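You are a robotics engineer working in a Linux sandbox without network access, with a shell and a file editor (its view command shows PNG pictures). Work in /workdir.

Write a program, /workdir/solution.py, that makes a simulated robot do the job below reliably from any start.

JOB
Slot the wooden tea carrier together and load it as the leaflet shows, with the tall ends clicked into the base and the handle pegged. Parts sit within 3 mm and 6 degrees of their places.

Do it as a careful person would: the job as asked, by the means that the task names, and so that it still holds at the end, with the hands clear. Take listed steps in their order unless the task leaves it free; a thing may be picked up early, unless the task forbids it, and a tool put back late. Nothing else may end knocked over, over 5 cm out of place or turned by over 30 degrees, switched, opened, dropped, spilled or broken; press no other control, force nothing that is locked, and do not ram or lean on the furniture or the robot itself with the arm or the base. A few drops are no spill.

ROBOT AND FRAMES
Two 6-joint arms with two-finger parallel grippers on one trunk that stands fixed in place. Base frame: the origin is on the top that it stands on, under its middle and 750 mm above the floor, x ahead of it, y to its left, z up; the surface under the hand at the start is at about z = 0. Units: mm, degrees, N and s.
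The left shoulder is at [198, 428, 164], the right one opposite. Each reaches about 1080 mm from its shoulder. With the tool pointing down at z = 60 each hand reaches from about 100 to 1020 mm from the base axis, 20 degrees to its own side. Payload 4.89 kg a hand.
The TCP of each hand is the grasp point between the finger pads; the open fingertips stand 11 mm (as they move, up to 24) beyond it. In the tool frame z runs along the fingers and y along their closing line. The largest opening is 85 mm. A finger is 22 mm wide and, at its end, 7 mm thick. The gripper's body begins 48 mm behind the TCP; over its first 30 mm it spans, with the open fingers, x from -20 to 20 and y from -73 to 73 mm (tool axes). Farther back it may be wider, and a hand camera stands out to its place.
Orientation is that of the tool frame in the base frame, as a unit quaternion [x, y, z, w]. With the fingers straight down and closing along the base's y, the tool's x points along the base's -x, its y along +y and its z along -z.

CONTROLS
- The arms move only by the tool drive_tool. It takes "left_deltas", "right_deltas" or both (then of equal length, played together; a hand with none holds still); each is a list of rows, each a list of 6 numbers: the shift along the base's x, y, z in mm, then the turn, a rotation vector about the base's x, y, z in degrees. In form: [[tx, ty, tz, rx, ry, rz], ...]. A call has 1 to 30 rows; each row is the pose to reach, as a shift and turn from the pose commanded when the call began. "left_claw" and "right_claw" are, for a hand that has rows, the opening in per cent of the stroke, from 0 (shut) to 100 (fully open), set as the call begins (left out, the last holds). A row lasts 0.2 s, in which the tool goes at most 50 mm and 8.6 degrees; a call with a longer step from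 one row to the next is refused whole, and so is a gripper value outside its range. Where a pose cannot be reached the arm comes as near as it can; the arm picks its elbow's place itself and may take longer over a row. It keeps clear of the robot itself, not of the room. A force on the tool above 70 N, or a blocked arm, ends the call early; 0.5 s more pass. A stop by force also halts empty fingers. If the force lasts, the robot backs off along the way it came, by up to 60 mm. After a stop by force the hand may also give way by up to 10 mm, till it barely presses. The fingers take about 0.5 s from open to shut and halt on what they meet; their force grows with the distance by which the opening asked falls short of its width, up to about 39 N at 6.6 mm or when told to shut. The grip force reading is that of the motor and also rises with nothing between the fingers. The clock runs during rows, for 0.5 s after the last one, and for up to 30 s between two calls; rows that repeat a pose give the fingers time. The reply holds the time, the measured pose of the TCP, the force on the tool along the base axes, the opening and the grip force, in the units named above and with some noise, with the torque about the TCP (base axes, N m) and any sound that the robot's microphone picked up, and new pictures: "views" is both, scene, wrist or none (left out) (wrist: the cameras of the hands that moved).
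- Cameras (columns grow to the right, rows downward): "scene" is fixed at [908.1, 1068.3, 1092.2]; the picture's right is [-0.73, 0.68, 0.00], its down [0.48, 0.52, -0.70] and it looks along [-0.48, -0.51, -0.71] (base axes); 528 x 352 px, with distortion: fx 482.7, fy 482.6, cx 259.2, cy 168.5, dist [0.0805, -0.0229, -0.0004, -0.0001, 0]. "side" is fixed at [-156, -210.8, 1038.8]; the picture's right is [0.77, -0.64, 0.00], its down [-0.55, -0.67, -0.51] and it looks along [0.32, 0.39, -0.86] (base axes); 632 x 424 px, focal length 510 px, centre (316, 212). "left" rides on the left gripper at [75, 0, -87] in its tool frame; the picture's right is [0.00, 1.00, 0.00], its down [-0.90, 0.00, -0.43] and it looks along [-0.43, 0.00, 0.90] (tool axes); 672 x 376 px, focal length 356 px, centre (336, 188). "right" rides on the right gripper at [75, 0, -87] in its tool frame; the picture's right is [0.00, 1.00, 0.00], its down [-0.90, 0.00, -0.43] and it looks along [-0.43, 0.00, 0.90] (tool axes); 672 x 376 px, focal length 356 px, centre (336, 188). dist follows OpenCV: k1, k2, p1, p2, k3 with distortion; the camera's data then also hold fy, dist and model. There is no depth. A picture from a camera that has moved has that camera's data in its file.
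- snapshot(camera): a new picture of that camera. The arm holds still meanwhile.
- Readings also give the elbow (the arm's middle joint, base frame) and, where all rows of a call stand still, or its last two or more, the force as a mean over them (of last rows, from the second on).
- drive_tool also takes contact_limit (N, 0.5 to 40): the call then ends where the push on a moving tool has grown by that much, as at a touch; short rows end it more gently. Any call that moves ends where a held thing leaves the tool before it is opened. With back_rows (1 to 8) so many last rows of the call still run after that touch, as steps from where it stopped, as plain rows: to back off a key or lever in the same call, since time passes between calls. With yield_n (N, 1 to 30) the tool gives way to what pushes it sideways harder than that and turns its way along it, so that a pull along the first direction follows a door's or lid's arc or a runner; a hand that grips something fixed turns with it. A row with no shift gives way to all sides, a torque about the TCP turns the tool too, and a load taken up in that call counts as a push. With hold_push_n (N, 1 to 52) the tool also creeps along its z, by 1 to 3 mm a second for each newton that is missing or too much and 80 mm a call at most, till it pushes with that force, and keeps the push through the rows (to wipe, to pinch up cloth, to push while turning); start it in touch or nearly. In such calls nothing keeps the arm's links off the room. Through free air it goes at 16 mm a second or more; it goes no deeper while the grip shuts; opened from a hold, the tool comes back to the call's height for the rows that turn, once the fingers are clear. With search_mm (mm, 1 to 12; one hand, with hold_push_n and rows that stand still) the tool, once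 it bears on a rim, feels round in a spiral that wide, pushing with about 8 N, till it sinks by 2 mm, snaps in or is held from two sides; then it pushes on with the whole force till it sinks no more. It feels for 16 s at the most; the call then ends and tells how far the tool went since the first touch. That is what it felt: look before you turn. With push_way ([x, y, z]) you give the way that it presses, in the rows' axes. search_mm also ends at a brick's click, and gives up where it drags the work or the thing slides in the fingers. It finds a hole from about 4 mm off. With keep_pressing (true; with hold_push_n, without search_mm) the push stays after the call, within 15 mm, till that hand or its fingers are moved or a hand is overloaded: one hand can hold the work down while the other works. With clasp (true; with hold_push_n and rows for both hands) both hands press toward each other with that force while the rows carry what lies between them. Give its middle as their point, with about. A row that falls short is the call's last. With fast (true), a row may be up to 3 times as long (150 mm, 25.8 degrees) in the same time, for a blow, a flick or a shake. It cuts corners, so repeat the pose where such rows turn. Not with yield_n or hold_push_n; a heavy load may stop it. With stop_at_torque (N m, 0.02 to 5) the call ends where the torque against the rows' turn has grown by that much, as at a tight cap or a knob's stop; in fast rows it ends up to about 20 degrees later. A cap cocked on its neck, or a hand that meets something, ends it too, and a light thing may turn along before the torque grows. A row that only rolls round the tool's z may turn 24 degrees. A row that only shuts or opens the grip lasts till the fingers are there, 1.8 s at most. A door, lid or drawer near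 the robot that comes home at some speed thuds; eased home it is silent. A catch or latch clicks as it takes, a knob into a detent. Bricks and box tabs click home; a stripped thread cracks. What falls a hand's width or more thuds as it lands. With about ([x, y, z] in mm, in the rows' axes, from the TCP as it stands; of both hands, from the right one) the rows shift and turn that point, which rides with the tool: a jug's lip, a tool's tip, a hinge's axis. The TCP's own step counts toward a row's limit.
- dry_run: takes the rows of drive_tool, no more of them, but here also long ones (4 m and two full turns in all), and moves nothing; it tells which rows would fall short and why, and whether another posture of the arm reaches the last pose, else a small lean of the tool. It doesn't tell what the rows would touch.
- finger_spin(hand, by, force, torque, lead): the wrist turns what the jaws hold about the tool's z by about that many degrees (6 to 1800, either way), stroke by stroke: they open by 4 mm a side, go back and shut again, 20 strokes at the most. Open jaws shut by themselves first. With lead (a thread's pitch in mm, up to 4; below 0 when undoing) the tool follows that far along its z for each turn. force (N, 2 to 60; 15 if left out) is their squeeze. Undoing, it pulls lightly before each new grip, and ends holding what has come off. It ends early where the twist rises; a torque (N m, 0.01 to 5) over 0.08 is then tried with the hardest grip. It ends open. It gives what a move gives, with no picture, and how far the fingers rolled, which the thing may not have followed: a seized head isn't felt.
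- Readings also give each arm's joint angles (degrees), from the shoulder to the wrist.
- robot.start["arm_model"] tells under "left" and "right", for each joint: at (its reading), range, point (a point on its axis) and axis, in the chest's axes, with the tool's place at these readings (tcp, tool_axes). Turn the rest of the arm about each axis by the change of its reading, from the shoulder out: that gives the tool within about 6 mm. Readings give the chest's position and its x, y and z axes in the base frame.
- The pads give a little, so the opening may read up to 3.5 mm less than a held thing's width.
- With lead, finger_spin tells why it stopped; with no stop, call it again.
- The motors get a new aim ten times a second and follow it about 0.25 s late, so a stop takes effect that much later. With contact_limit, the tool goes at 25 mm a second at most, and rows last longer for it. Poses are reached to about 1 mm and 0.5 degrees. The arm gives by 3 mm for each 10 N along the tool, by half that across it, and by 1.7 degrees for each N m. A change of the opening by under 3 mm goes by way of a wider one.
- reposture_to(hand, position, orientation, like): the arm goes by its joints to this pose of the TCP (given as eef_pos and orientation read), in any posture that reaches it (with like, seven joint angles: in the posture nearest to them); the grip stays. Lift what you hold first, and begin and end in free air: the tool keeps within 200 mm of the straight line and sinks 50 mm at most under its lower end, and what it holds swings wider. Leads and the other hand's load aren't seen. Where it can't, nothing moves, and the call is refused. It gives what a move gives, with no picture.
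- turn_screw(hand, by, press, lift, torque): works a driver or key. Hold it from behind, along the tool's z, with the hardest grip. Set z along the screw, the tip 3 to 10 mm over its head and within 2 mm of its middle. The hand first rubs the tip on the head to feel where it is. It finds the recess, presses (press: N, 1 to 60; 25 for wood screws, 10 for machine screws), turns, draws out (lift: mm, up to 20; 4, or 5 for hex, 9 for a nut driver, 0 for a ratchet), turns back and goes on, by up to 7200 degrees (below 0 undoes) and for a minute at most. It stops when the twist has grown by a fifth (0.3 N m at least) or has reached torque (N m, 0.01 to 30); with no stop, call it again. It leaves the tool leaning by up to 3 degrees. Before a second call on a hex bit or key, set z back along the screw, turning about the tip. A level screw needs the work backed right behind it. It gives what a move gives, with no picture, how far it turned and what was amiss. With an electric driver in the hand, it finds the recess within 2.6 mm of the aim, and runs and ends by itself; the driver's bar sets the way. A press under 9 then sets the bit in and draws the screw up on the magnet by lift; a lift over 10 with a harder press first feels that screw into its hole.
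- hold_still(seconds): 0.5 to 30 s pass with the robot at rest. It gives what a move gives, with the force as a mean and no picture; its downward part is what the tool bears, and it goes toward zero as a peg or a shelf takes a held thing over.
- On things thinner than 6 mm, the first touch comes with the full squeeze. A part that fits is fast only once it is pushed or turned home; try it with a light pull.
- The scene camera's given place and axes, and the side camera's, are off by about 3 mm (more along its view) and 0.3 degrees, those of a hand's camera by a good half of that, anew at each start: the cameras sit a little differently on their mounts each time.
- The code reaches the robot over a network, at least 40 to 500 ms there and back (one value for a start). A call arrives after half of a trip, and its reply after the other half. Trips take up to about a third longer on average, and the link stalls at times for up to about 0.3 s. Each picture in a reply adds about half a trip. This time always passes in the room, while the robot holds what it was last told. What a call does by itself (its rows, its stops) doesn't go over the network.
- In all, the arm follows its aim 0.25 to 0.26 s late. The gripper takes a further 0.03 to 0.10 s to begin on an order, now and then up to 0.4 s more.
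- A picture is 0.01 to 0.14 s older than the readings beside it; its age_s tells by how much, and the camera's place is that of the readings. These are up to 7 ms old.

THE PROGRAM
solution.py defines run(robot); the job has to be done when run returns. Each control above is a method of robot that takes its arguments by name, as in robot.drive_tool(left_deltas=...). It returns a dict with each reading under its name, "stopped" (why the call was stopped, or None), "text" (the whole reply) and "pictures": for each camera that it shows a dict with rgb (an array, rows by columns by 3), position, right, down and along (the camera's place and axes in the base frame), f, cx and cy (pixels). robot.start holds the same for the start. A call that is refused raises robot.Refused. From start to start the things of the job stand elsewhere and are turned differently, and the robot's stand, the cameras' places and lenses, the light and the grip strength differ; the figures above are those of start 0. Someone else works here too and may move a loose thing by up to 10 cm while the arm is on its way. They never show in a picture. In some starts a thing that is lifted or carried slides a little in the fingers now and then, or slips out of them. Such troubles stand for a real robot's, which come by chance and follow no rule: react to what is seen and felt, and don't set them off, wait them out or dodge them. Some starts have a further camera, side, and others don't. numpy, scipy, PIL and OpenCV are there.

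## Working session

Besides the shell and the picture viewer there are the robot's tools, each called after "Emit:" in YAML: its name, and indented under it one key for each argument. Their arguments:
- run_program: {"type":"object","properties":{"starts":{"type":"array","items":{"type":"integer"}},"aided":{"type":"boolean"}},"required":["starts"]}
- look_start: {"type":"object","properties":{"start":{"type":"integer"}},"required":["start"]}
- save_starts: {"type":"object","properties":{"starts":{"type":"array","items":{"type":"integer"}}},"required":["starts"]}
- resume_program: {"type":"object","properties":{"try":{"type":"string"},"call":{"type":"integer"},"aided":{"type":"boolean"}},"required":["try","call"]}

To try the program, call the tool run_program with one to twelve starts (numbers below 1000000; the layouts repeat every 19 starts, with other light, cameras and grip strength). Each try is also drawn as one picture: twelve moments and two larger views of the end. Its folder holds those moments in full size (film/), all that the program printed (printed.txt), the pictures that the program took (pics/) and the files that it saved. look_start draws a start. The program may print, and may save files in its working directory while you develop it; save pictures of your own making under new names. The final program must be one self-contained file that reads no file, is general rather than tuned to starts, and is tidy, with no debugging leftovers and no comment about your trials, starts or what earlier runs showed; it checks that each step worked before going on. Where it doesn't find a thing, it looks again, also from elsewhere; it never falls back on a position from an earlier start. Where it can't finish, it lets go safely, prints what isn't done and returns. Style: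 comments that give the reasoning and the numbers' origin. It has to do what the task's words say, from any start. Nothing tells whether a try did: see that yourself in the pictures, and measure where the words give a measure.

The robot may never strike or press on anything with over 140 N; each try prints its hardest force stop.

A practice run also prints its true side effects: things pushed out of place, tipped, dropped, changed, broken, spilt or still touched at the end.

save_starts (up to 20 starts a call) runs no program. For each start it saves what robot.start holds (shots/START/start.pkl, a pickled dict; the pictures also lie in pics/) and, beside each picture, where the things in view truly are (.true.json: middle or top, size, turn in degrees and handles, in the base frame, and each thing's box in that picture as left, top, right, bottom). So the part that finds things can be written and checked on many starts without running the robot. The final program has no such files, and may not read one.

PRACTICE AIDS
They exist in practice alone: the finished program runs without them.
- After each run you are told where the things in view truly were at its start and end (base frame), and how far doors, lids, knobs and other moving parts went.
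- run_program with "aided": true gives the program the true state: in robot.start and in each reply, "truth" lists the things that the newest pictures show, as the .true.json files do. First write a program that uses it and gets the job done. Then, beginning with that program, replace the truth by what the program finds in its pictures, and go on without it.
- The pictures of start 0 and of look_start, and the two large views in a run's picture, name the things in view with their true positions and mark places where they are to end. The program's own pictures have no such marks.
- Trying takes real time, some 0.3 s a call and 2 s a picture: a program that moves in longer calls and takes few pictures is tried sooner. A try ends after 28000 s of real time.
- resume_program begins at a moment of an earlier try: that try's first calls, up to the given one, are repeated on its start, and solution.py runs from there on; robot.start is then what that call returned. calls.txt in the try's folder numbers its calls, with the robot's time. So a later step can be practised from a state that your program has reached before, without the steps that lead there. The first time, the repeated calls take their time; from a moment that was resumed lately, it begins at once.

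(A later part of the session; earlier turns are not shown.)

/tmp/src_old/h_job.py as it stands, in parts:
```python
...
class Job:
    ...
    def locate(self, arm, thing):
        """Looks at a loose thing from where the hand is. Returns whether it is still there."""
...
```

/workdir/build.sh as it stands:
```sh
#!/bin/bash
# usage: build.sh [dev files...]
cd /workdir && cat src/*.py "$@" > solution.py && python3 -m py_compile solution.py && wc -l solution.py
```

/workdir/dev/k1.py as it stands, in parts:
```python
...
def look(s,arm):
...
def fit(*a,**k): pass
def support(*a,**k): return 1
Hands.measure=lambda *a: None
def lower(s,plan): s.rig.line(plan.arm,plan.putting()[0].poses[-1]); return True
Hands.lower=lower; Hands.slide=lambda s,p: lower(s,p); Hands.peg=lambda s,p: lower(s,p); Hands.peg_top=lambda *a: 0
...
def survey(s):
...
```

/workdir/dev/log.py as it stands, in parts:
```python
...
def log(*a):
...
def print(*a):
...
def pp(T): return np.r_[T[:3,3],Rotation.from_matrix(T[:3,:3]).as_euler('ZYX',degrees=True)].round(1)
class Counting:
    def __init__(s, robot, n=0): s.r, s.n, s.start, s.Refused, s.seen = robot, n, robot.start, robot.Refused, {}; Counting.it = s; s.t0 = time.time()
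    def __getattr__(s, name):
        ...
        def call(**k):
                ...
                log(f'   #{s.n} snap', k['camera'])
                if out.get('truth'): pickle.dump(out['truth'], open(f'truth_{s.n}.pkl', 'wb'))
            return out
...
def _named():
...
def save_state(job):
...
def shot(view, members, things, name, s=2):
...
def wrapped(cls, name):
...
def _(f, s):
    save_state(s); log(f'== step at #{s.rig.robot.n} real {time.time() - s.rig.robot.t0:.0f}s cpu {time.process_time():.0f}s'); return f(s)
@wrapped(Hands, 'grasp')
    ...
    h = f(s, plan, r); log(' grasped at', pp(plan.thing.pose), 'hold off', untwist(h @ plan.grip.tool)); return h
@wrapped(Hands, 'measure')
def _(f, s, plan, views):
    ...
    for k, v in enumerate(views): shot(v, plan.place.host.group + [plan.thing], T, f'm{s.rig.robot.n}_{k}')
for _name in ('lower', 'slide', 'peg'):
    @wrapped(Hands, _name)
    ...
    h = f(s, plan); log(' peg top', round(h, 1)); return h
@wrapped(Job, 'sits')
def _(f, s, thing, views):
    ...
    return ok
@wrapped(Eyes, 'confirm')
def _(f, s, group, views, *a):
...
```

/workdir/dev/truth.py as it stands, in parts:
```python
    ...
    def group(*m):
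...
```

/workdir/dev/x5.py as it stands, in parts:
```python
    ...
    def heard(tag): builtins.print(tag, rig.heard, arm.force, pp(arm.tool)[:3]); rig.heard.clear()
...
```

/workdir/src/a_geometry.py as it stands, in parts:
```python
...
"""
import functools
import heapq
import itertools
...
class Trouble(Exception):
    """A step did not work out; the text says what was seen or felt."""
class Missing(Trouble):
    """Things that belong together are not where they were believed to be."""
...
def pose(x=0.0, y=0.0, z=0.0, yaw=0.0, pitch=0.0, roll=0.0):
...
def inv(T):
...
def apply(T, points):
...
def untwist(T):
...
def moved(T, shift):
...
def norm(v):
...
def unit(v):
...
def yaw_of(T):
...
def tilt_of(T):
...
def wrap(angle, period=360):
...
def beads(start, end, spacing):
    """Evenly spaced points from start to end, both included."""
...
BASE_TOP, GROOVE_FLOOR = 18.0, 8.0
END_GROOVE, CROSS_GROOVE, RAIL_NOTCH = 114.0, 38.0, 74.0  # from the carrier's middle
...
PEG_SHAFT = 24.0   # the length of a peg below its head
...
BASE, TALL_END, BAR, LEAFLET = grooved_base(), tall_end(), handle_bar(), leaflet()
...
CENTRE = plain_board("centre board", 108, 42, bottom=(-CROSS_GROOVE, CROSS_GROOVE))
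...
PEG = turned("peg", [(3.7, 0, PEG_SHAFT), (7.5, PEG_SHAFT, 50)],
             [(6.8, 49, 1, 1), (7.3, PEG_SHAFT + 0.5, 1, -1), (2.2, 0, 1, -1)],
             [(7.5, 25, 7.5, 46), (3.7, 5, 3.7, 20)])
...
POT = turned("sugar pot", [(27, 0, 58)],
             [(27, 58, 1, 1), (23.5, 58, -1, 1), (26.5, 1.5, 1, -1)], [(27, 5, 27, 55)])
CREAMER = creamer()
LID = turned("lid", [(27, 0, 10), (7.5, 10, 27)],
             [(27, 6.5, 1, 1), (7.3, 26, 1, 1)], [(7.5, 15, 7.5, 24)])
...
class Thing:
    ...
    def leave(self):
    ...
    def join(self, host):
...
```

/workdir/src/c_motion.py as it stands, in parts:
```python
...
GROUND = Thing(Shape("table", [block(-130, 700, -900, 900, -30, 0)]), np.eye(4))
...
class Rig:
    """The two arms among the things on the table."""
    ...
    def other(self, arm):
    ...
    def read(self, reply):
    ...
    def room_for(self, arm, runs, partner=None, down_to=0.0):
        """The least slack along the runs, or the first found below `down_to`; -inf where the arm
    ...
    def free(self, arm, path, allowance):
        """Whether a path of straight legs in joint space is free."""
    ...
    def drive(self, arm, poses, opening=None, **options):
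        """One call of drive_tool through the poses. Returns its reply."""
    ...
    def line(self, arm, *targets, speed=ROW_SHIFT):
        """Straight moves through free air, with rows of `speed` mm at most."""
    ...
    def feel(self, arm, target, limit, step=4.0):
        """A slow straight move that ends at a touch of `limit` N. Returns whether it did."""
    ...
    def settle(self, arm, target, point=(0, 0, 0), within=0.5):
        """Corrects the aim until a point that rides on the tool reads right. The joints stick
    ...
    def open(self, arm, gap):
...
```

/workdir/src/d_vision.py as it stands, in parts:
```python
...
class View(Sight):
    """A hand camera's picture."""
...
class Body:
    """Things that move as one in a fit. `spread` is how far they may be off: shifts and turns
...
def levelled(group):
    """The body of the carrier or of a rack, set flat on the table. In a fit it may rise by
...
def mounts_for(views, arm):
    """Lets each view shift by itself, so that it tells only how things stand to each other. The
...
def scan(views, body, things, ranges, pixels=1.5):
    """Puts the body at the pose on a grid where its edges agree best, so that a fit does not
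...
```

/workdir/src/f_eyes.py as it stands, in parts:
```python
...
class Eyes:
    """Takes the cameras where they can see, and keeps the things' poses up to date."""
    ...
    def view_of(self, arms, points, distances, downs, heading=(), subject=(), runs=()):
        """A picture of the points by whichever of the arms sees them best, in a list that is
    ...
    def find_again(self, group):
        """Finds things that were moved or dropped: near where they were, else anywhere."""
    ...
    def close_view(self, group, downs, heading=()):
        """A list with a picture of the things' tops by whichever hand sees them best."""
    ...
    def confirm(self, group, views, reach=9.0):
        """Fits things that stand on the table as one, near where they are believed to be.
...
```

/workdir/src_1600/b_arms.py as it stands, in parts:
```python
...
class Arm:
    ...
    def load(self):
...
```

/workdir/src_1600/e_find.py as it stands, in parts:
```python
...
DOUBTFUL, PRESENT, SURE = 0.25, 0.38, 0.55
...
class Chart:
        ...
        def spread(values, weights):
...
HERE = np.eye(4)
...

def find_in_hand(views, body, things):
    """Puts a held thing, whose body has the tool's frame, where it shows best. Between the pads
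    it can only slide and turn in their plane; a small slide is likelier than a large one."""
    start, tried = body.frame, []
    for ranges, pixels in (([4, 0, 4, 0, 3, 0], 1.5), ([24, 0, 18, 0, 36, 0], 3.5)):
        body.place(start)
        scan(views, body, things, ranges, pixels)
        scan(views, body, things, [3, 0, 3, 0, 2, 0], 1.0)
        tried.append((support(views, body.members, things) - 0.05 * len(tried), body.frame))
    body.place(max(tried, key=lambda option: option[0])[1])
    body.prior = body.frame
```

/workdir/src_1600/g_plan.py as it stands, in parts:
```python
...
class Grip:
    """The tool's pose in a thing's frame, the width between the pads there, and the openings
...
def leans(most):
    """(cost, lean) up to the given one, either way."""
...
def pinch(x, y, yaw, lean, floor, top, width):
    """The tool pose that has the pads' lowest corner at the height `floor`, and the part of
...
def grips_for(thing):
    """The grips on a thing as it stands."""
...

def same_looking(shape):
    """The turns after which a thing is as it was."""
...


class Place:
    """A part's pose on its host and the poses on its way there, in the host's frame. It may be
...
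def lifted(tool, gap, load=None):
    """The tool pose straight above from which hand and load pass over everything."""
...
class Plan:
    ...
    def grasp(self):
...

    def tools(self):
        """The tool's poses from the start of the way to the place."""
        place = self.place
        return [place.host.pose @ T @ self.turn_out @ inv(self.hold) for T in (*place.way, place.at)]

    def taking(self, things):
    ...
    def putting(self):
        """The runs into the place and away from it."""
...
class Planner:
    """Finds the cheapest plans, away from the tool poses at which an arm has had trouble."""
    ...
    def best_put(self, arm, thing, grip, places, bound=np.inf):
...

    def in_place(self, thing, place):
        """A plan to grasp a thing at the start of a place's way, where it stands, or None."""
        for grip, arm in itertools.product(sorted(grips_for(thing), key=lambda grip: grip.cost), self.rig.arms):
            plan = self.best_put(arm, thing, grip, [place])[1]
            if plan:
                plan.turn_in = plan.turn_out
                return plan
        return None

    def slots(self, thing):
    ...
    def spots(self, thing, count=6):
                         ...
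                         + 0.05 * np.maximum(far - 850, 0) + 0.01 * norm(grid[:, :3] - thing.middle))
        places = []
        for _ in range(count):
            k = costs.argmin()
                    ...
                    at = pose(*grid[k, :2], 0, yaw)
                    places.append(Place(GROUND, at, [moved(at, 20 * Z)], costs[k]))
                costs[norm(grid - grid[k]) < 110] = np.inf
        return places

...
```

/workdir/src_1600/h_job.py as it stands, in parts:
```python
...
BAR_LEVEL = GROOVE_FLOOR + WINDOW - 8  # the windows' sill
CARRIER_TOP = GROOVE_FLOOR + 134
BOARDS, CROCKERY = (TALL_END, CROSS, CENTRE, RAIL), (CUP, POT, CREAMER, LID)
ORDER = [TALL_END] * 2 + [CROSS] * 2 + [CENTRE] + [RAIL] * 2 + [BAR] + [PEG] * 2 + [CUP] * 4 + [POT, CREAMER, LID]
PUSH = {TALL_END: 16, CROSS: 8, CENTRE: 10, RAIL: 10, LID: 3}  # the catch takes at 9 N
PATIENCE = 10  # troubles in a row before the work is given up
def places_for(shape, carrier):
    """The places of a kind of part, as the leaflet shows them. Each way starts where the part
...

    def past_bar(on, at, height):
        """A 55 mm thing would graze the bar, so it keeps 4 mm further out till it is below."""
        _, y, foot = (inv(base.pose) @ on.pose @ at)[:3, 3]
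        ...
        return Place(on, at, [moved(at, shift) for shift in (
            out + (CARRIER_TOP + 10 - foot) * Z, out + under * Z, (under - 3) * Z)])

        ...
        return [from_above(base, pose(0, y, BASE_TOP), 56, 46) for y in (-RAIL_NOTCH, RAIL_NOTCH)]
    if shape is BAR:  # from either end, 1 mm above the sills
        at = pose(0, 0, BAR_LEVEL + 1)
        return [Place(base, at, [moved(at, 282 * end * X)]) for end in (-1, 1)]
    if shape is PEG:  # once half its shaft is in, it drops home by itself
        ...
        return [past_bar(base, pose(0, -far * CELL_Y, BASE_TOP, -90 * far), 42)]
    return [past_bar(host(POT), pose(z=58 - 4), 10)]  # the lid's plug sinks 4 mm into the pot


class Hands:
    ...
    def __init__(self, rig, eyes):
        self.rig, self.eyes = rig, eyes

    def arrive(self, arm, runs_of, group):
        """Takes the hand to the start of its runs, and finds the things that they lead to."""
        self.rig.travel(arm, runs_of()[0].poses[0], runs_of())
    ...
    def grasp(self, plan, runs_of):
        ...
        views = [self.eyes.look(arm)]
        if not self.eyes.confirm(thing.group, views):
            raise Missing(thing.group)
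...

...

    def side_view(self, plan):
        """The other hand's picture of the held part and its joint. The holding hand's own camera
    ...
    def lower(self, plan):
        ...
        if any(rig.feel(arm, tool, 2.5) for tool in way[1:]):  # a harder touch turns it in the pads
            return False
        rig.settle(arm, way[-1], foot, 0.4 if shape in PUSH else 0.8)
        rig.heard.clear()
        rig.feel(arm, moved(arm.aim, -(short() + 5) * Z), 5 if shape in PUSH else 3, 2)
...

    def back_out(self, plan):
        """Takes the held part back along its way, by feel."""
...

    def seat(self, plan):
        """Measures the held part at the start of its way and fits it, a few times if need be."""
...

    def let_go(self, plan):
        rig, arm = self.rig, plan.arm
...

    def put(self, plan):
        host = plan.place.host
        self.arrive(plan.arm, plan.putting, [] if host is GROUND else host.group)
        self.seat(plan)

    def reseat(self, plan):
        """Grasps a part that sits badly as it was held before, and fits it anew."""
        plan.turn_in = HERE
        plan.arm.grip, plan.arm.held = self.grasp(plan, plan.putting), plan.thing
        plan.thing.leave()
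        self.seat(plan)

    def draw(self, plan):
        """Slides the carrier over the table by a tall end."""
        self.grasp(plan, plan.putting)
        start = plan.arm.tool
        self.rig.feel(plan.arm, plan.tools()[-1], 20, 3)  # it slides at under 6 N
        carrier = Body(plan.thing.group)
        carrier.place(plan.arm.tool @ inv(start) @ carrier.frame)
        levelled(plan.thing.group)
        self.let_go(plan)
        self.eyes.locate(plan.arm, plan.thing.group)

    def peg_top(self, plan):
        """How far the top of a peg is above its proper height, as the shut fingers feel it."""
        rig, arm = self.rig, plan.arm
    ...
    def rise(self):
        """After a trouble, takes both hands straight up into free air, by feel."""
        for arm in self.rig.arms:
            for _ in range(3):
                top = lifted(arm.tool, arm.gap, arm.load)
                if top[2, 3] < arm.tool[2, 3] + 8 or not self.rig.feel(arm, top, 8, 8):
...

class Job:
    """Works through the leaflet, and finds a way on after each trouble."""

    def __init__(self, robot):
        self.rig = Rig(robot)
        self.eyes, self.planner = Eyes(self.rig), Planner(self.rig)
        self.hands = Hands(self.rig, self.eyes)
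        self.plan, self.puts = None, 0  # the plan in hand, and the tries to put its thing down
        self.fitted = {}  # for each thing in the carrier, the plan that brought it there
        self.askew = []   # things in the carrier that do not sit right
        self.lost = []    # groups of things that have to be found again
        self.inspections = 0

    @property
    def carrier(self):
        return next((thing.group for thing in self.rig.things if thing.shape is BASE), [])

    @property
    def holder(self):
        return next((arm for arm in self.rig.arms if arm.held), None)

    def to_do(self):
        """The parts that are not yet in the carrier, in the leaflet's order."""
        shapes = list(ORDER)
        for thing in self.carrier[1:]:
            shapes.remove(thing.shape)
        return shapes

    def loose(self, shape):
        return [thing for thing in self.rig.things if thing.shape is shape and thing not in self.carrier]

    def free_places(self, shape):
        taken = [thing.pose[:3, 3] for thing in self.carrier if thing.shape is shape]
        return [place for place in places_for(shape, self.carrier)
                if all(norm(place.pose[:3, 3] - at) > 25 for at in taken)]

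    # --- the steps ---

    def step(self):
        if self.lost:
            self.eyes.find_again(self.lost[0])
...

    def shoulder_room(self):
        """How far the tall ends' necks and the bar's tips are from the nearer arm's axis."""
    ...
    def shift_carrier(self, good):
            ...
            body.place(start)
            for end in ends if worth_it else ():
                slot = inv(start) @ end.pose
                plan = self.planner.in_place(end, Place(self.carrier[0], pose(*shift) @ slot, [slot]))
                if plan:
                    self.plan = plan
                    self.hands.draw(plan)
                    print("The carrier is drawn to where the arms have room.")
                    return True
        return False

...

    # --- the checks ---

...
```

```bash
cd /workdir && python3 - <<'E'
def sub(f, a, b, n=1):
    s=open(f).read(); assert s.count(a)>=1, (f,a); assert n!=1 or s.count(a)==1,(f,a,s.count(a)); open(f,'w').write(s.replace(a,b))
def cut(f, a, b, new):
    s=open(f).read(); i=s.index(a); j=s.index(b,i) if b else len(s); open(f,'w').write(s[:i]+new+s[j:])
f='src/e_find.py'
cut(f,'def find_in_hand',None,'''def find_in_hand(views, body, things):
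    """Puts a held thing, whose body has the tool's frame, where it shows best. Between the pads
    it can only slide and turn in their plane; a small slide is likelier than a large one."""
    start, swing, tried = body.frame, body.spread[4], []
    for ranges, pixels in (([8, 0, 8, 0, 1.5 * swing, 0], 2.5), ([24, 0, 18, 0, 12 * swing, 0], 4.5)):
        body.place(start)
        scan(views, body, things, ranges, pixels)
        scan(views, body, things, [2, 0, 2, 0, swing / 2, 0], 1.2)
        tried.append((support(views, body.members, things) - 0.1 * len(tried), body.frame))
        if tried[0][0] > SURE:
            break
    body.place(max(tried, key=lambda option: option[0])[1])
    body.prior = body.frame
''')
f='src/g_plan.py'
sub(f,'''def same_looking(shape):''','''def touches():
    """Shut fingers on a tall end's top, as grips; some stand aside for a peg's head."""
    return [Grip(cost, pinch(0, y, yaw, lean, 134, 135, 0), 0, 0, 0) for yaw in (0, 90, 180, 270)
            for y, most in ((0, 30), (5, 0)) for cost, lean in leans(most)]


def same_looking(shape):''')
sub(f,'''                    places.append(Place(GROUND, at, [moved(at, 20 * Z)], costs[k]))
''','''                    places.append(Place(GROUND, at, [moved(at, 20 * Z)], costs[k], drop))
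''')
sub(f,'''        places = []
        for _ in range(count):''','''        places, drop = [], 4 if thing.shape is BAR else 0  # the fingers may reach below the bar
        for _ in range(count):''')
sub(f,'''    def in_place(self, thing, place):
        """A plan to grasp a thing at the start of a place's way, where it stands, or None."""
        for grip, arm in itertools.product(sorted(grips_for(thing), key=lambda grip: grip.cost), self.rig.arms):
            plan = self.best_put(arm, thing, grip, [place])[1]
            if plan:
                plan.turn_in = plan.turn_out
                return plan
        return None
''','''    def in_place(self, thing, host, at, grips):
        """A plan to grasp a thing where it stands and take it to a pose on its host, or None."""
        place, least, best = Place(host, at, [inv(host.pose) @ thing.pose]), np.inf, None
        for grip, arm in itertools.product(sorted(grips, key=lambda grip: grip.cost), self.rig.arms):
            cost, plan = self.best_put(arm, thing, grip, [place], least - grip.cost)
            if plan:
                plan.turn_in = plan.turn_out
                least, best = cost + grip.cost, plan
        return best
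''')
f='src/h_job.py'
sub(f,'''    def past_bar(on, at, height):
        """A 55 mm thing would graze the bar, so it keeps 4 mm further out till it is below."""''','''    def past_bar(on, at, height, last=6):
        """A 55 mm thing would graze the bar, so it keeps 4 mm further out till it is below."""''')
sub(f,'''            out + (CARRIER_TOP + 10 - foot) * Z, out + under * Z, (under - 3) * Z)])''','''            out + (CARRIER_TOP + 10 - foot) * Z, out + under * Z, (under - 3) * Z, last * Z)])''')
sub(f,'''    if shape is BAR:  # from either end, 1 mm above the sills
        at = pose(0, 0, BAR_LEVEL + 1)
        return [Place(base, at, [moved(at, 282 * end * X)]) for end in (-1, 1)]''','''    if shape is BAR:  # from either end, 1 mm above the sills
        at = pose(0, 0, BAR_LEVEL)
        return [Place(base, at, [moved(at, (FACES[0] + 15) * end * X + Z)], drop=1) for end in (-1, 1)]''')
sub(f,'''    return [past_bar(host(POT), pose(z=58 - 4), 10)]  # the lid's plug sinks 4 mm into the pot''','''    return [past_bar(host(POT), pose(z=58 - 6.5), 10, 11)]  # the lid's plug sinks 6.5 mm into the pot''')
sub(f,'''CARRIER_TOP = GROOVE_FLOOR + 134
''','''CARRIER_TOP = GROOVE_FLOOR + 134
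FACES = 149 + END_GROOVE + 4, 149 - END_GROOVE + 4  # how far from home the bar meets the tall ends
''')
sub(f,'''        self.rig, self.eyes = rig, eyes

    def arrive''','''        self.rig, self.eyes = rig, eyes
        self.watchers = []  # the arms whose cameras are on the joint that is being made

    def arrive''')
sub(f,'if not self.eyes.confirm(thing.group, views):','if not self.eyes.confirm(thing.group, views, 3):')
cut(f,'    def side_view(','    def back_out(','''    def watch(self, plan, downs=(35, 45, 55)):
        """A list with the other hand's picture of the held part and its joint. The holding hand's
        own camera lies in the plane in which a part can slide between the pads, and sees little
        of that."""
        arm, thing = plan.arm, plan.thing
        points = np.vstack([apply(thing.pose, thing.shape.box), apply(plan.goal, thing.shape.middle)])
        if thing.shape is PEG:  # only its shaft shows from the side
            points = apply(thing.pose, beads((0, 0, 12), (0, 0, -20), 8))
        if thing.shape is BAR:  # from its leading half to the tall end ahead
            ahead = (plan.goal[:3, 3] - plan.way()[0][:3, 3]) @ thing.pose[:3, 0]
            points = apply(thing.pose, [(x * np.sign(ahead), y, z) for x in (30, 230)
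                                        for y in (-40, 40) for z in (-60, 20)])
        across = np.degrees(np.arctan2(arm.tool[1, 1], arm.tool[0, 1]))
        headings = across + np.arange(0, 360, 90 if downs[0] > 60 else 180)
        views = self.eyes.view_of([self.rig.other(arm)], points, (280, 340, 400), downs, headings,
                                  [thing], plan.putting())
        self.watchers = [arm] + [view.arm for view in views]
        return views

    def pictures(self):
        return [self.eyes.look(arm) for arm in self.watchers]

    def measure(self, plan, views, pushed=0):
        """Fits the held part and what it goes into together, to views of both; the first is the
        holding hand's. What the cameras and the arms' readings are off by then drops out. The
        carrier may have been pushed lengthwise by so many mm."""
        things, arm, held, host = self.rig.things, plan.arm, plan.thing, plan.place.host
        mounts = mounts_for(views, arm)
        play = 1.5 if held.shape in CROCKERY else 0.15  # a round wall rocks between flat pads
        swing = 3 if len(views) > 1 or not held.shape.round else 0.5
        slide = 3 if len(views) > 1 or held.shape is not PEG else 0.2  # dark between the pads
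        part = Body([held], [slide, play, slide, play, swing, 0.15], arm.tool)
        bodies = [] if host is GROUND else [levelled(host.group)]
        if pushed:
            scan(views[1:] or views, bodies[0], things, [pushed, 4, 0, 0, 0, 2])
        if bodies:
            fit(views, bodies, things, mounts, (3, 2))
        if slide > 1:
            find_in_hand(views, part, things)
        fit(views, [*bodies, part], things, mounts, (3, 2, 1, 0.5))
        if host.shape in (BAR, POT):  # these lie loose in the carrier
            fit(views, [Body([host], [3, 1 if host.shape is BAR else 3, 0.3, 0.1, 0.1, 0.3])], things)
        arm.grip = inv(arm.tool) @ held.pose

    def lower(self, plan):
        """Lowers the held part into its place by feel. Returns whether it got home."""
        rig, arm, shape = self.rig, plan.arm, plan.thing.shape
        way, foot, clicks = plan.tools()[:-1], arm.grip[:3, 3], rig.clicks
        joint = shape in PUSH and plan.place.host is not GROUND

        def short():
            return plan.thing.pose[2, 3] - plan.goal[2, 3]

        if shape in (CENTRE, *CROCKERY) and len(way) > 1:
            rig.settle(arm, way[0], foot, 0.8)
        if any(rig.feel(arm, tool, 2.5) for tool in way[1:]):  # a harder touch turns it in the pads
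            return False
        rig.settle(arm, way[-1], foot, 0.5)
        touched = rig.feel(arm, moved(arm.aim, -(short() + 8) * Z), 5 if joint else 2.5, 2)
        if not joint:
            return touched and short() < 8  # whatever else it could stand on is much higher
        search = {"search_mm": 3} if short() > 2.5 else {}
        rig.drive(arm, [arm.aim] * (2 if search else 5), hold_push_n=PUSH[shape], push_way=[0, 0, -1], **search)
        if shape is TALL_END and plan.place.host.shape is BASE:
            return rig.clicks > clicks
        if short() < 6:  # it may have slid in the pads instead of going in
            self.measure(plan, self.pictures())
        return short() < 3 and tilt_of(inv(plan.goal) @ plan.thing.pose) < (4 if shape is LID else 1.5)

    def slide(self, plan):
        """Slides the bar through both windows in stages. A miss would push the light carrier
        along almost unfelt, so each stage is looked at, from the side and from above."""
        rig, arm, misses = self.rig, plan.arm, 0
        for _ in range(14):
            start, home = plan.tools()
            home = moved(home, plan.place.drop * Z)
            way = unit(home[:3, 3] - start[:3, 3])
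            short = (home[:3, 3] - arm.tool[:3, 3]) @ way
            if short < 1.2 or misses > 3:
                return misses <= 3
            tip = apply(arm.grip, (149 * np.sign(plan.thing.pose[:3, 0] @ way), 0, 7))
            face = next((face for face in FACES if -9 < short - face < 6), None)
            if face:  # it has not gone in
                misses, stop = misses + 1, face + 12
            else:
                rig.settle(arm, moved(home, -short * way), tip)
                stops = FACES[0] - 15, 150, FACES[1] + 12, FACES[1] - 15
                stop = next((stop for stop in stops if stop < short - 8), 0)
            rig.feel(arm, moved(home, -stop * way) @ inv(arm.tool) @ arm.aim if face else
                     moved(arm.aim, (short - stop) * way), 3, 1.5 if stop + 15 in FACES else 6)
            views = self.watch(plan, (80, 70, 60)) + self.watch(plan)
            self.measure(plan, [self.eyes.look(arm)] + views, pushed=16)
        return False

    def peg(self, plan):
        """Tries for the hole in hops, first along the pads, where the peg may have slid. Rubbing
        about for it would drag the bar along."""
        rig, arm = self.rig, plan.arm
        start, home = plan.tools()
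        along, height = unit(np.cross(home[:3, 1], Z)), start[2, 3] - home[2, 3]
        for a, b in ((0, 0), (3, 0), (-3, 0), (0, 2.2), (0, -2.2), (6, 0), (-6, 0)):
            above = moved(home, a * along + b * np.cross(Z, along) + height * Z)
            if not rig.feel(arm, above, 3):
                rig.settle(arm, above, arm.grip[:3, 3], 0.6)
                # 8 N let the tip's chamfer find the hole; the rest of the way is free.
                rig.feel(arm, moved(arm.aim, (PEG_SHAFT - 12 - height) * Z), 8, 2)
            short = arm.tool[2, 3] - home[2, 3]
            if short < PEG_SHAFT - 9:
                if not plan.place.drop:
                    rig.feel(arm, moved(arm.aim, -(short + 4) * Z), 4, 2)
                return True
            height = short + 4
            rig.line(arm, moved(arm.aim, 4 * Z))
        return False

''')
cut(f,'    def seat(','    def let_go(','''    def put(self, plan):
        """Takes the held part to the start of its way, measures it there and fits it, a few times
        if need be."""
        rig, arm, thing, host = self.rig, plan.arm, plan.thing, plan.place.host
        fitting = self.lower
        if host.group[0].shape is BASE:
            fitting = {BAR: self.slide, PEG: self.peg}.get(thing.shape, fitting)
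        self.arrive(arm, plan.putting, [] if host is GROUND else host.group)
        for attempt in range(3):
            rig.line(arm, plan.tools()[0], speed=20)
            views = self.watch(plan, (80, 70, 60)) if fitting == self.slide else []
            views += self.watch(plan)
            self.measure(plan, [self.eyes.look(arm)] + views)
            if rig.room_for(arm, plan.putting(), down_to=-4) < -4:
                break
            if fitting(plan):
                thing.pose = plan.goal
                if host is not GROUND:
                    thing.join(host)
                self.let_go(plan)
                return
            self.back_out(plan)
        raise Trouble(f"the {thing.name} does not go into its place as it is held")

''')
cut(f,'    def put(self, plan):\n        host = plan','    def peg_top(','''    def draw(self, plan, load):
        """Grasps a thing where it stands, and slides it to its goal along with the rest of the load."""
        rig, arm = self.rig, plan.arm
        hold = self.grasp(plan, plan.putting)
        start, target = arm.tool, plan.goal @ inv(hold)
        target[2, 3] = start[2, 3]
        if not rig.feel(arm, target @ inv(start) @ arm.aim, 12, 3):  # the carrier slides at under 6 N
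            rig.settle(arm, target, hold[:3, 3])
        change = arm.tool @ inv(start)
        for thing in load:
            thing.pose = change @ thing.pose
        levelled(plan.thing.group)
        self.let_go(plan)

    def press(self, plan):
        """Presses a tall end back into its catch, with shut fingers on its top."""
        rig, arm = self.rig, plan.arm
        rig.drive(arm, [arm.aim], 0)
        self.arrive(arm, plan.putting, plan.thing.group)
        rig.line(arm, moved(plan.grasp, 8 * Z))
        if rig.feel(arm, moved(arm.aim, -14 * Z), 4, 2):
            rig.drive(arm, [arm.aim] * 5, hold_push_n=12, push_way=[0, 0, -1])
        rig.line(arm, lifted(arm.aim, 0))

''')
cut(f,'class Job:','    def shoulder_room','''class Job:
    """Works through the leaflet, and finds a way on after each trouble."""

    def __init__(self, robot):
        self.rig = Rig(robot)
        self.eyes, self.planner = Eyes(self.rig), Planner(self.rig)
        self.hands = Hands(self.rig, self.eyes)
        self.plan, self.puts = None, 0  # the plan in hand, and the tries to put its thing down
        self.places = {}  # for each thing in the carrier, its place in the base's frame
        self.errors = {}  # for those that lie loose in it, how far off they were last seen
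        self.mended = collections.Counter()  # how often each thing was pressed or set right
        self.lost = []    # groups of things that have to be found again
        self.inspected = False

    @property
    def carrier(self):
        return next((thing.group for thing in self.rig.things if thing.shape is BASE), [])

    @property
    def holder(self):
        return next((arm for arm in self.rig.arms if arm.held), None)

    def fitted(self, *shapes):
        return [thing for thing in self.carrier if thing.shape in shapes]

    def loose(self, shape):
        return [thing for thing in self.rig.things if thing.shape is shape and thing not in self.carrier]

    def to_do(self):
        """The parts that are not yet in the carrier, in the leaflet's order."""
        shapes = list(ORDER)
        for thing in self.carrier[1:]:
            shapes.remove(thing.shape)
        return shapes

    def to_mend(self):
        """The things in the carrier that need a hand again, the least tried first. Which tall
        end has let go cannot be heard. Half the tolerance is left for the error of seeing."""
        ends = self.fitted(TALL_END)
        things = ends if self.rig.clicks < len(ends) else []
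        things += [thing for thing, error in self.errors.items() if error > 0.5]
        return sorted((thing for thing in things if self.mended[thing] < 3), key=self.mended.__getitem__)

    def free_places(self, shape):
        return [place for place in places_for(shape, self.carrier)
                if all(norm((place.pose - thing.pose)[:3, 3]) > 25 for thing in self.fitted(shape))]

    # --- the steps ---

    def step(self):
        if self.lost:
            self.eyes.find_again(self.lost[0])
            self.lost.pop(0)
        elif self.holder:
            self.put_down()
        elif self.to_mend():
            self.mend(self.to_mend()[0])
        elif self.to_do():
            self.take_next()
        else:
            self.inspect()

''')
cut(f,'''            for end in ends if worth_it else ():''','        return False\n\n    def put_down','''            for end in ends if worth_it else ():
                plan = self.planner.in_place(end, self.carrier[0], pose(*shift) @ self.places[end], grips_for(end))
                if plan:
                    self.plan = plan
                    self.hands.draw(plan, self.carrier)
                    self.eyes.locate(plan.arm, self.carrier)
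                    print("The carrier is drawn to where the arms have room.")
                    return True
''')
cut(f,'    # --- the checks ---',None,'''    def mend(self, thing):
        """Presses a tall end home again, or slides a loose thing to the middle of its place."""
        self.mended[thing] += 1
        grips = touches() if thing.shape is TALL_END else grips_for(thing)
        self.plan = self.planner.in_place(thing, self.carrier[0], self.places[thing], grips)
        if self.plan and thing.shape is TALL_END:
            self.hands.press(self.plan)
        elif self.plan:
            self.hands.draw(self.plan, [thing, *self.riders(thing)])
            self.review(thing, [self.eyes.look(self.plan.arm)])

    # --- the checks ---

    def riders(self, thing):
        """What moves along with a thing in the carrier."""
        return self.fitted({BAR: PEG, POT: LID, LID: POT}.get(thing.shape))

    def check(self, plan):
        """Makes sure that the part just let go sits in its place. The boards were seen in their
        joints while they were held, and cannot leave them."""
        thing, host = plan.thing, plan.place.host
        self.places[thing] = self.places.get(host, HERE) @ plan.place.at @ plan.turn_out
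        if thing.shape is PEG:
            height = self.hands.peg_top(plan)
            if abs(height) > 4:
                thing.leave()
                raise Missing([thing], f"the peg's top is felt {height:+.0f} mm off its height")
            self.review(host, self.hands.pictures())
        elif thing.shape not in BOARDS:
            self.review(thing, self.hands.pictures())
        print(f"The {thing.name} is in its place.")

    def error_of(self, thing, views):
        """How far a thing that lies loose in the carrier is off its place, as a share of the 3 mm
        and 6 degrees allowed; None if the views do not show it near there."""
        things, base = self.rig.things, self.carrier[0]
        fit(views, [levelled(self.carrier)], things, mounts_for(views, views[0].arm), (3, 2, 1, 0.5))
        goal, spout = base.pose @ self.places[thing], thing.shape is CREAMER
        body = Body([thing], [3, 3, 0.3, 0.1, 0.1, 5 if spout else 0.3], riders=self.riders(thing))
        body.place(goal)
        scan(views, body, things, [8, 2 if thing.shape is BAR else 8, 0, 0, 0, 20 * spout])
        fit(views, [body], things)
        off = inv(goal) @ thing.pose
        if support(views, [thing], things) > PRESENT:
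            return max(norm(off[:3, 3]) / 3, abs(yaw_of(off)) / 6)
        body.place(goal)
        return None

    def review(self, thing, views):
        """Notes how well a loose thing sits. Bad news has to be borne out by a second view."""
        error = self.error_of(thing, views)
        for downs in ((75, 85, 60), (50, 40, 60)):
            if error is None or error > 0.5 and len(views) < 2:
                views = views + self.eyes.close_view([thing], downs)
                error = self.error_of(thing, views)
        self.errors[thing] = error
        if error is None:
            del self.errors[thing]
            thing.leave()
            raise Missing([thing], f"the {thing.name} is not seen in its place")

    def inspect(self):
        """Looks the loaded carrier over from both its sides."""
        across = yaw_of(self.carrier[0].pose) + 90
        views = [view for turn in (0, 180)
                 for view in self.eyes.close_view(self.carrier, (62, 72, 52), [across + turn])]
        if not self.eyes.confirm(self.carrier, views[:1]):
            raise Missing(self.carrier)
        for thing in self.fitted(BAR, *CROCKERY):
            self.review(thing, views)
        self.inspected = True

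    # --- the whole ---

    def work(self):
        self.eyes.survey()
        troubles, least_left, shaken = 0, len(ORDER), False
        while self.to_do() or self.to_mend() or not self.inspected:
            try:
                if shaken:
                    self.hands.rise()
                shaken = False
                self.step()
            except Trouble as trouble:
                print(f"Trouble: {trouble}.")
                troubles, shaken = troubles + 1, True
                if troubles > PATIENCE:
                    raise
                if isinstance(trouble, Missing):
                    self.lost.append(trouble.group)
                elif self.plan and not self.lost:
                    tool = self.plan.tools()[-1] if self.holder else self.plan.grasp
                    self.planner.shunned.append((self.plan.arm, tool))
            if len(self.to_do()) < least_left:
                troubles, least_left = 0, len(self.to_do())

    def finish(self):
        """Puts down what is still held, takes the hands clear and tells what is not done."""
        for _ in range(4):
            try:
                self.hands.rise()
                if self.holder:
                    self.puts = 2
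                    self.put_down()
                break
            except Trouble as trouble:
                print(f"Trouble: {trouble}.")
        left = [f"{shape.name} not in its place" for shape in self.to_do()]
        left += [f"{thing.name} off its place" for thing, error in self.errors.items() if error > 1]
        if self.rig.clicks < len(self.fitted(TALL_END)):
            left.append("a tall end not clicked in")
        if not left and not self.inspected:
            left.append("the last look at the carrier")
        print("Not done: " + ", ".join(left) + "." if left else "The carrier is assembled and loaded.")


def run(robot):
    job = Job(robot)
    try:
        job.work()
    except Trouble as trouble:
        print(f"Giving up: {trouble}.")
    finally:
        job.finish()
''')
sub('src/a_geometry.py','import functools\n','import collections\nimport functools\n')
sub('src/g_plan.py','''    def tools(self):
        """The tool's poses from the start of the way to the place."""
        place = self.place
        return [place.host.pose @ T @ self.turn_out @ inv(self.hold) for T in (*place.way, place.at)]
''','''    def way(self):
        """The thing's poses from the start of its way to the place."""
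        return [self.place.host.pose @ T @ self.turn_out for T in (*self.place.way, self.place.at)]

    def tools(self):
        return [T @ inv(self.hold) for T in self.way()]
''')
sub(f,'''            rig.feel(arm, moved(home, -stop * way) @ inv(arm.tool) @ arm.aim if face else
                     moved(arm.aim, (short - stop) * way), 3, 1.5 if stop + 15 in FACES else 6)
''','''            rig.feel(arm, moved(arm.aim, (short - stop) * way), 3, 1.5 if stop + 15 in FACES else 6)
''')
sub(f,'''        for attempt in range(3):
            rig.line(arm, plan.tools()[0], speed=20)''','''        for _ in range(3):
            rig.line(arm, plan.tools()[0], speed=20)''')

# ---- logger ----
f='dev/log.py'
cut(f,"@wrapped(Hands, 'measure')","for _name in",'''def dump(name, obj):
    ids = {id(v): k for k, v in _named().items()}; ids[id(Counting.it)] = 'ROBOT'
    class P(pickle.Pickler):
        def persistent_id(s, o): return ids.get(id(o))
    with open(name + '.pkl', 'wb') as f: P(f).dump(obj)
View.__getstate__ = lambda s: {k: v for k, v in s.__dict__.items() if k not in ('rgb', 'light', 'field')}
@wrapped(Eyes, 'look')
def _(f, s, arm):
    v = f(s, arm); v.call = s.rig.robot.n; v.position = np.array(s.rig.robot.last['pictures'][arm.name]['position']); return v
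def truth_line(thing, views):
    "true offset of a thing from the base, beside the believed one"
    ts = [t for v in views for t in Counting.it.truths.get(v.call, ())]
    base = [t for t in ts if t['name'] == 'grooved base']; b = [t for t in Counting.it.job.rig.things if t.shape is BASE][0]
    ts = [t for t in ts if thing.name.split()[-1] in t['name'].split()[1:] and norm(np.array(t['centre']) - thing.middle) < 30]
    if not ts or not base: return ''
    t = min(ts, key=lambda t: norm(np.array(t['centre']) - thing.middle))
    R = pose(yaw=yaw_of(b.pose))[:3, :3]
    true = R.T @ (np.array(t['centre']) - base[-1]['centre']); mine = R.T @ (thing.middle - b.middle)
    return f"TRUE {true} tilt {t['tilt']} yaw {wrap(t['yaw'] - base[-1]['yaw'], 180):.0f} mine-true {mine - true} tilt {tilt_of(thing.pose):.1f}"
@wrapped(Hands, 'measure')
def _(f, s, plan, views, **k):
    dump(f'm{s.rig.robot.n}', (s, plan, views, k))
    g, h = plan.arm.grip, plan.place.host.pose; f(s, plan, views, **k); T = s.rig.things
    log(f' measured m{s.rig.robot.n}', plan.thing.name, len(views), 'slip', untwist(plan.arm.grip @ inv(g)), 'host', untwist(inv(h) @ plan.place.host.pose)[[0, 1, 2, 5]], 'sup', np.array([100 * support([v], [plan.thing], T) for v in views]).astype(int), 'goal', pp(inv(plan.goal) @ plan.thing.pose), truth_line(plan.thing, views))
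    for k, v in enumerate(views): shot(v, plan.place.host.group + [plan.thing], T, f'm{s.rig.robot.n}_{k}')
''')
cut(f,"@wrapped(Job, 'sits')","@wrapped(Eyes, 'confirm')",'''@wrapped(Job, 'error_of')
def _(f, s, thing, views):
    dump(f'c{s.rig.robot.n}_{thing.name[:3]}', (s, thing, views))
    e = f(s, thing, views)
    log(f' error c{s.rig.robot.n}', thing.name, len(views), None if e is None else round(e, 2), pp(inv(s.carrier[0].pose @ s.places[thing]) @ thing.pose)[:4], 'sup', round(support(views, [thing], s.rig.things), 2), truth_line(thing, views))
    for k, v in enumerate(views): shot(v, s.carrier, s.rig.things, f'c{s.rig.robot.n}_{k}')
    return e
@wrapped(Job, 'mend')
def _(f, s, thing):
    print(f'mend {thing.name} {s.errors.get(thing, 0):.2f}'); f(s, thing)
''')
sub(f,"Counting.it = s; s.t0 = time.time()","Counting.it = s; s.t0 = time.time(); s.truths = {}")
sub(f,"if out.get('truth'): pickle.dump(out['truth'], open(f'truth_{s.n}.pkl', 'wb'))","if out.get('truth'): s.truths[s.n] = out['truth']; pickle.dump(out['truth'], open(f'truth_{s.n}.pkl', 'wb'))")
sub(f,"    save_state(s); log(","    Counting.it.job = s; save_state(s); log(")
E
sed -i 's/^Job.inspect=.*/Job.inspect=lambda s: setattr(s,"inspected",True); Job.error_of=lambda *a: 0/; s/^Hands.measure=.*/Hands.measure=lambda *a,**k: None/' dev/k1.py; OMP_NUM_THREADS=1 timeout 300 python3 dev/k1.py 1 2>&1 | tail -12
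```

```text
1 37s calls 289 rows 1870 pics 111 tal:l tal:l cro:l cro:l cen:r sid:r sid:r han:r peg:r peg:r15 cup:r15 cup:r15 cup:r15 cup:r15 sug:r15 cre:r15 lid:l <<Not done: a tall end not clicked in.>>
```

```bash
cd /workdir && sed -i 's/for thing in self.fitted(BAR, \*CROCKERY):/for thing in self.fitted(BAR, CUP, CREAMER, LID):  # the lid hides the pot, and tells for it/' src/h_job.py && ./build.sh dev/log.py && sed -i 's/^def lower(s,plan): /def lower(s,plan): s.rig.clicks+=plan.thing.shape is TALL_END; /' dev/k1.py && (for n in 14 15 16 17 18; do OMP_NUM_THREADS=1 timeout 400 python3 dev/k1.py $n || echo $n timeout; done > k1_a.txt 2>&1 &)
```

```text
2608 solution.py
```

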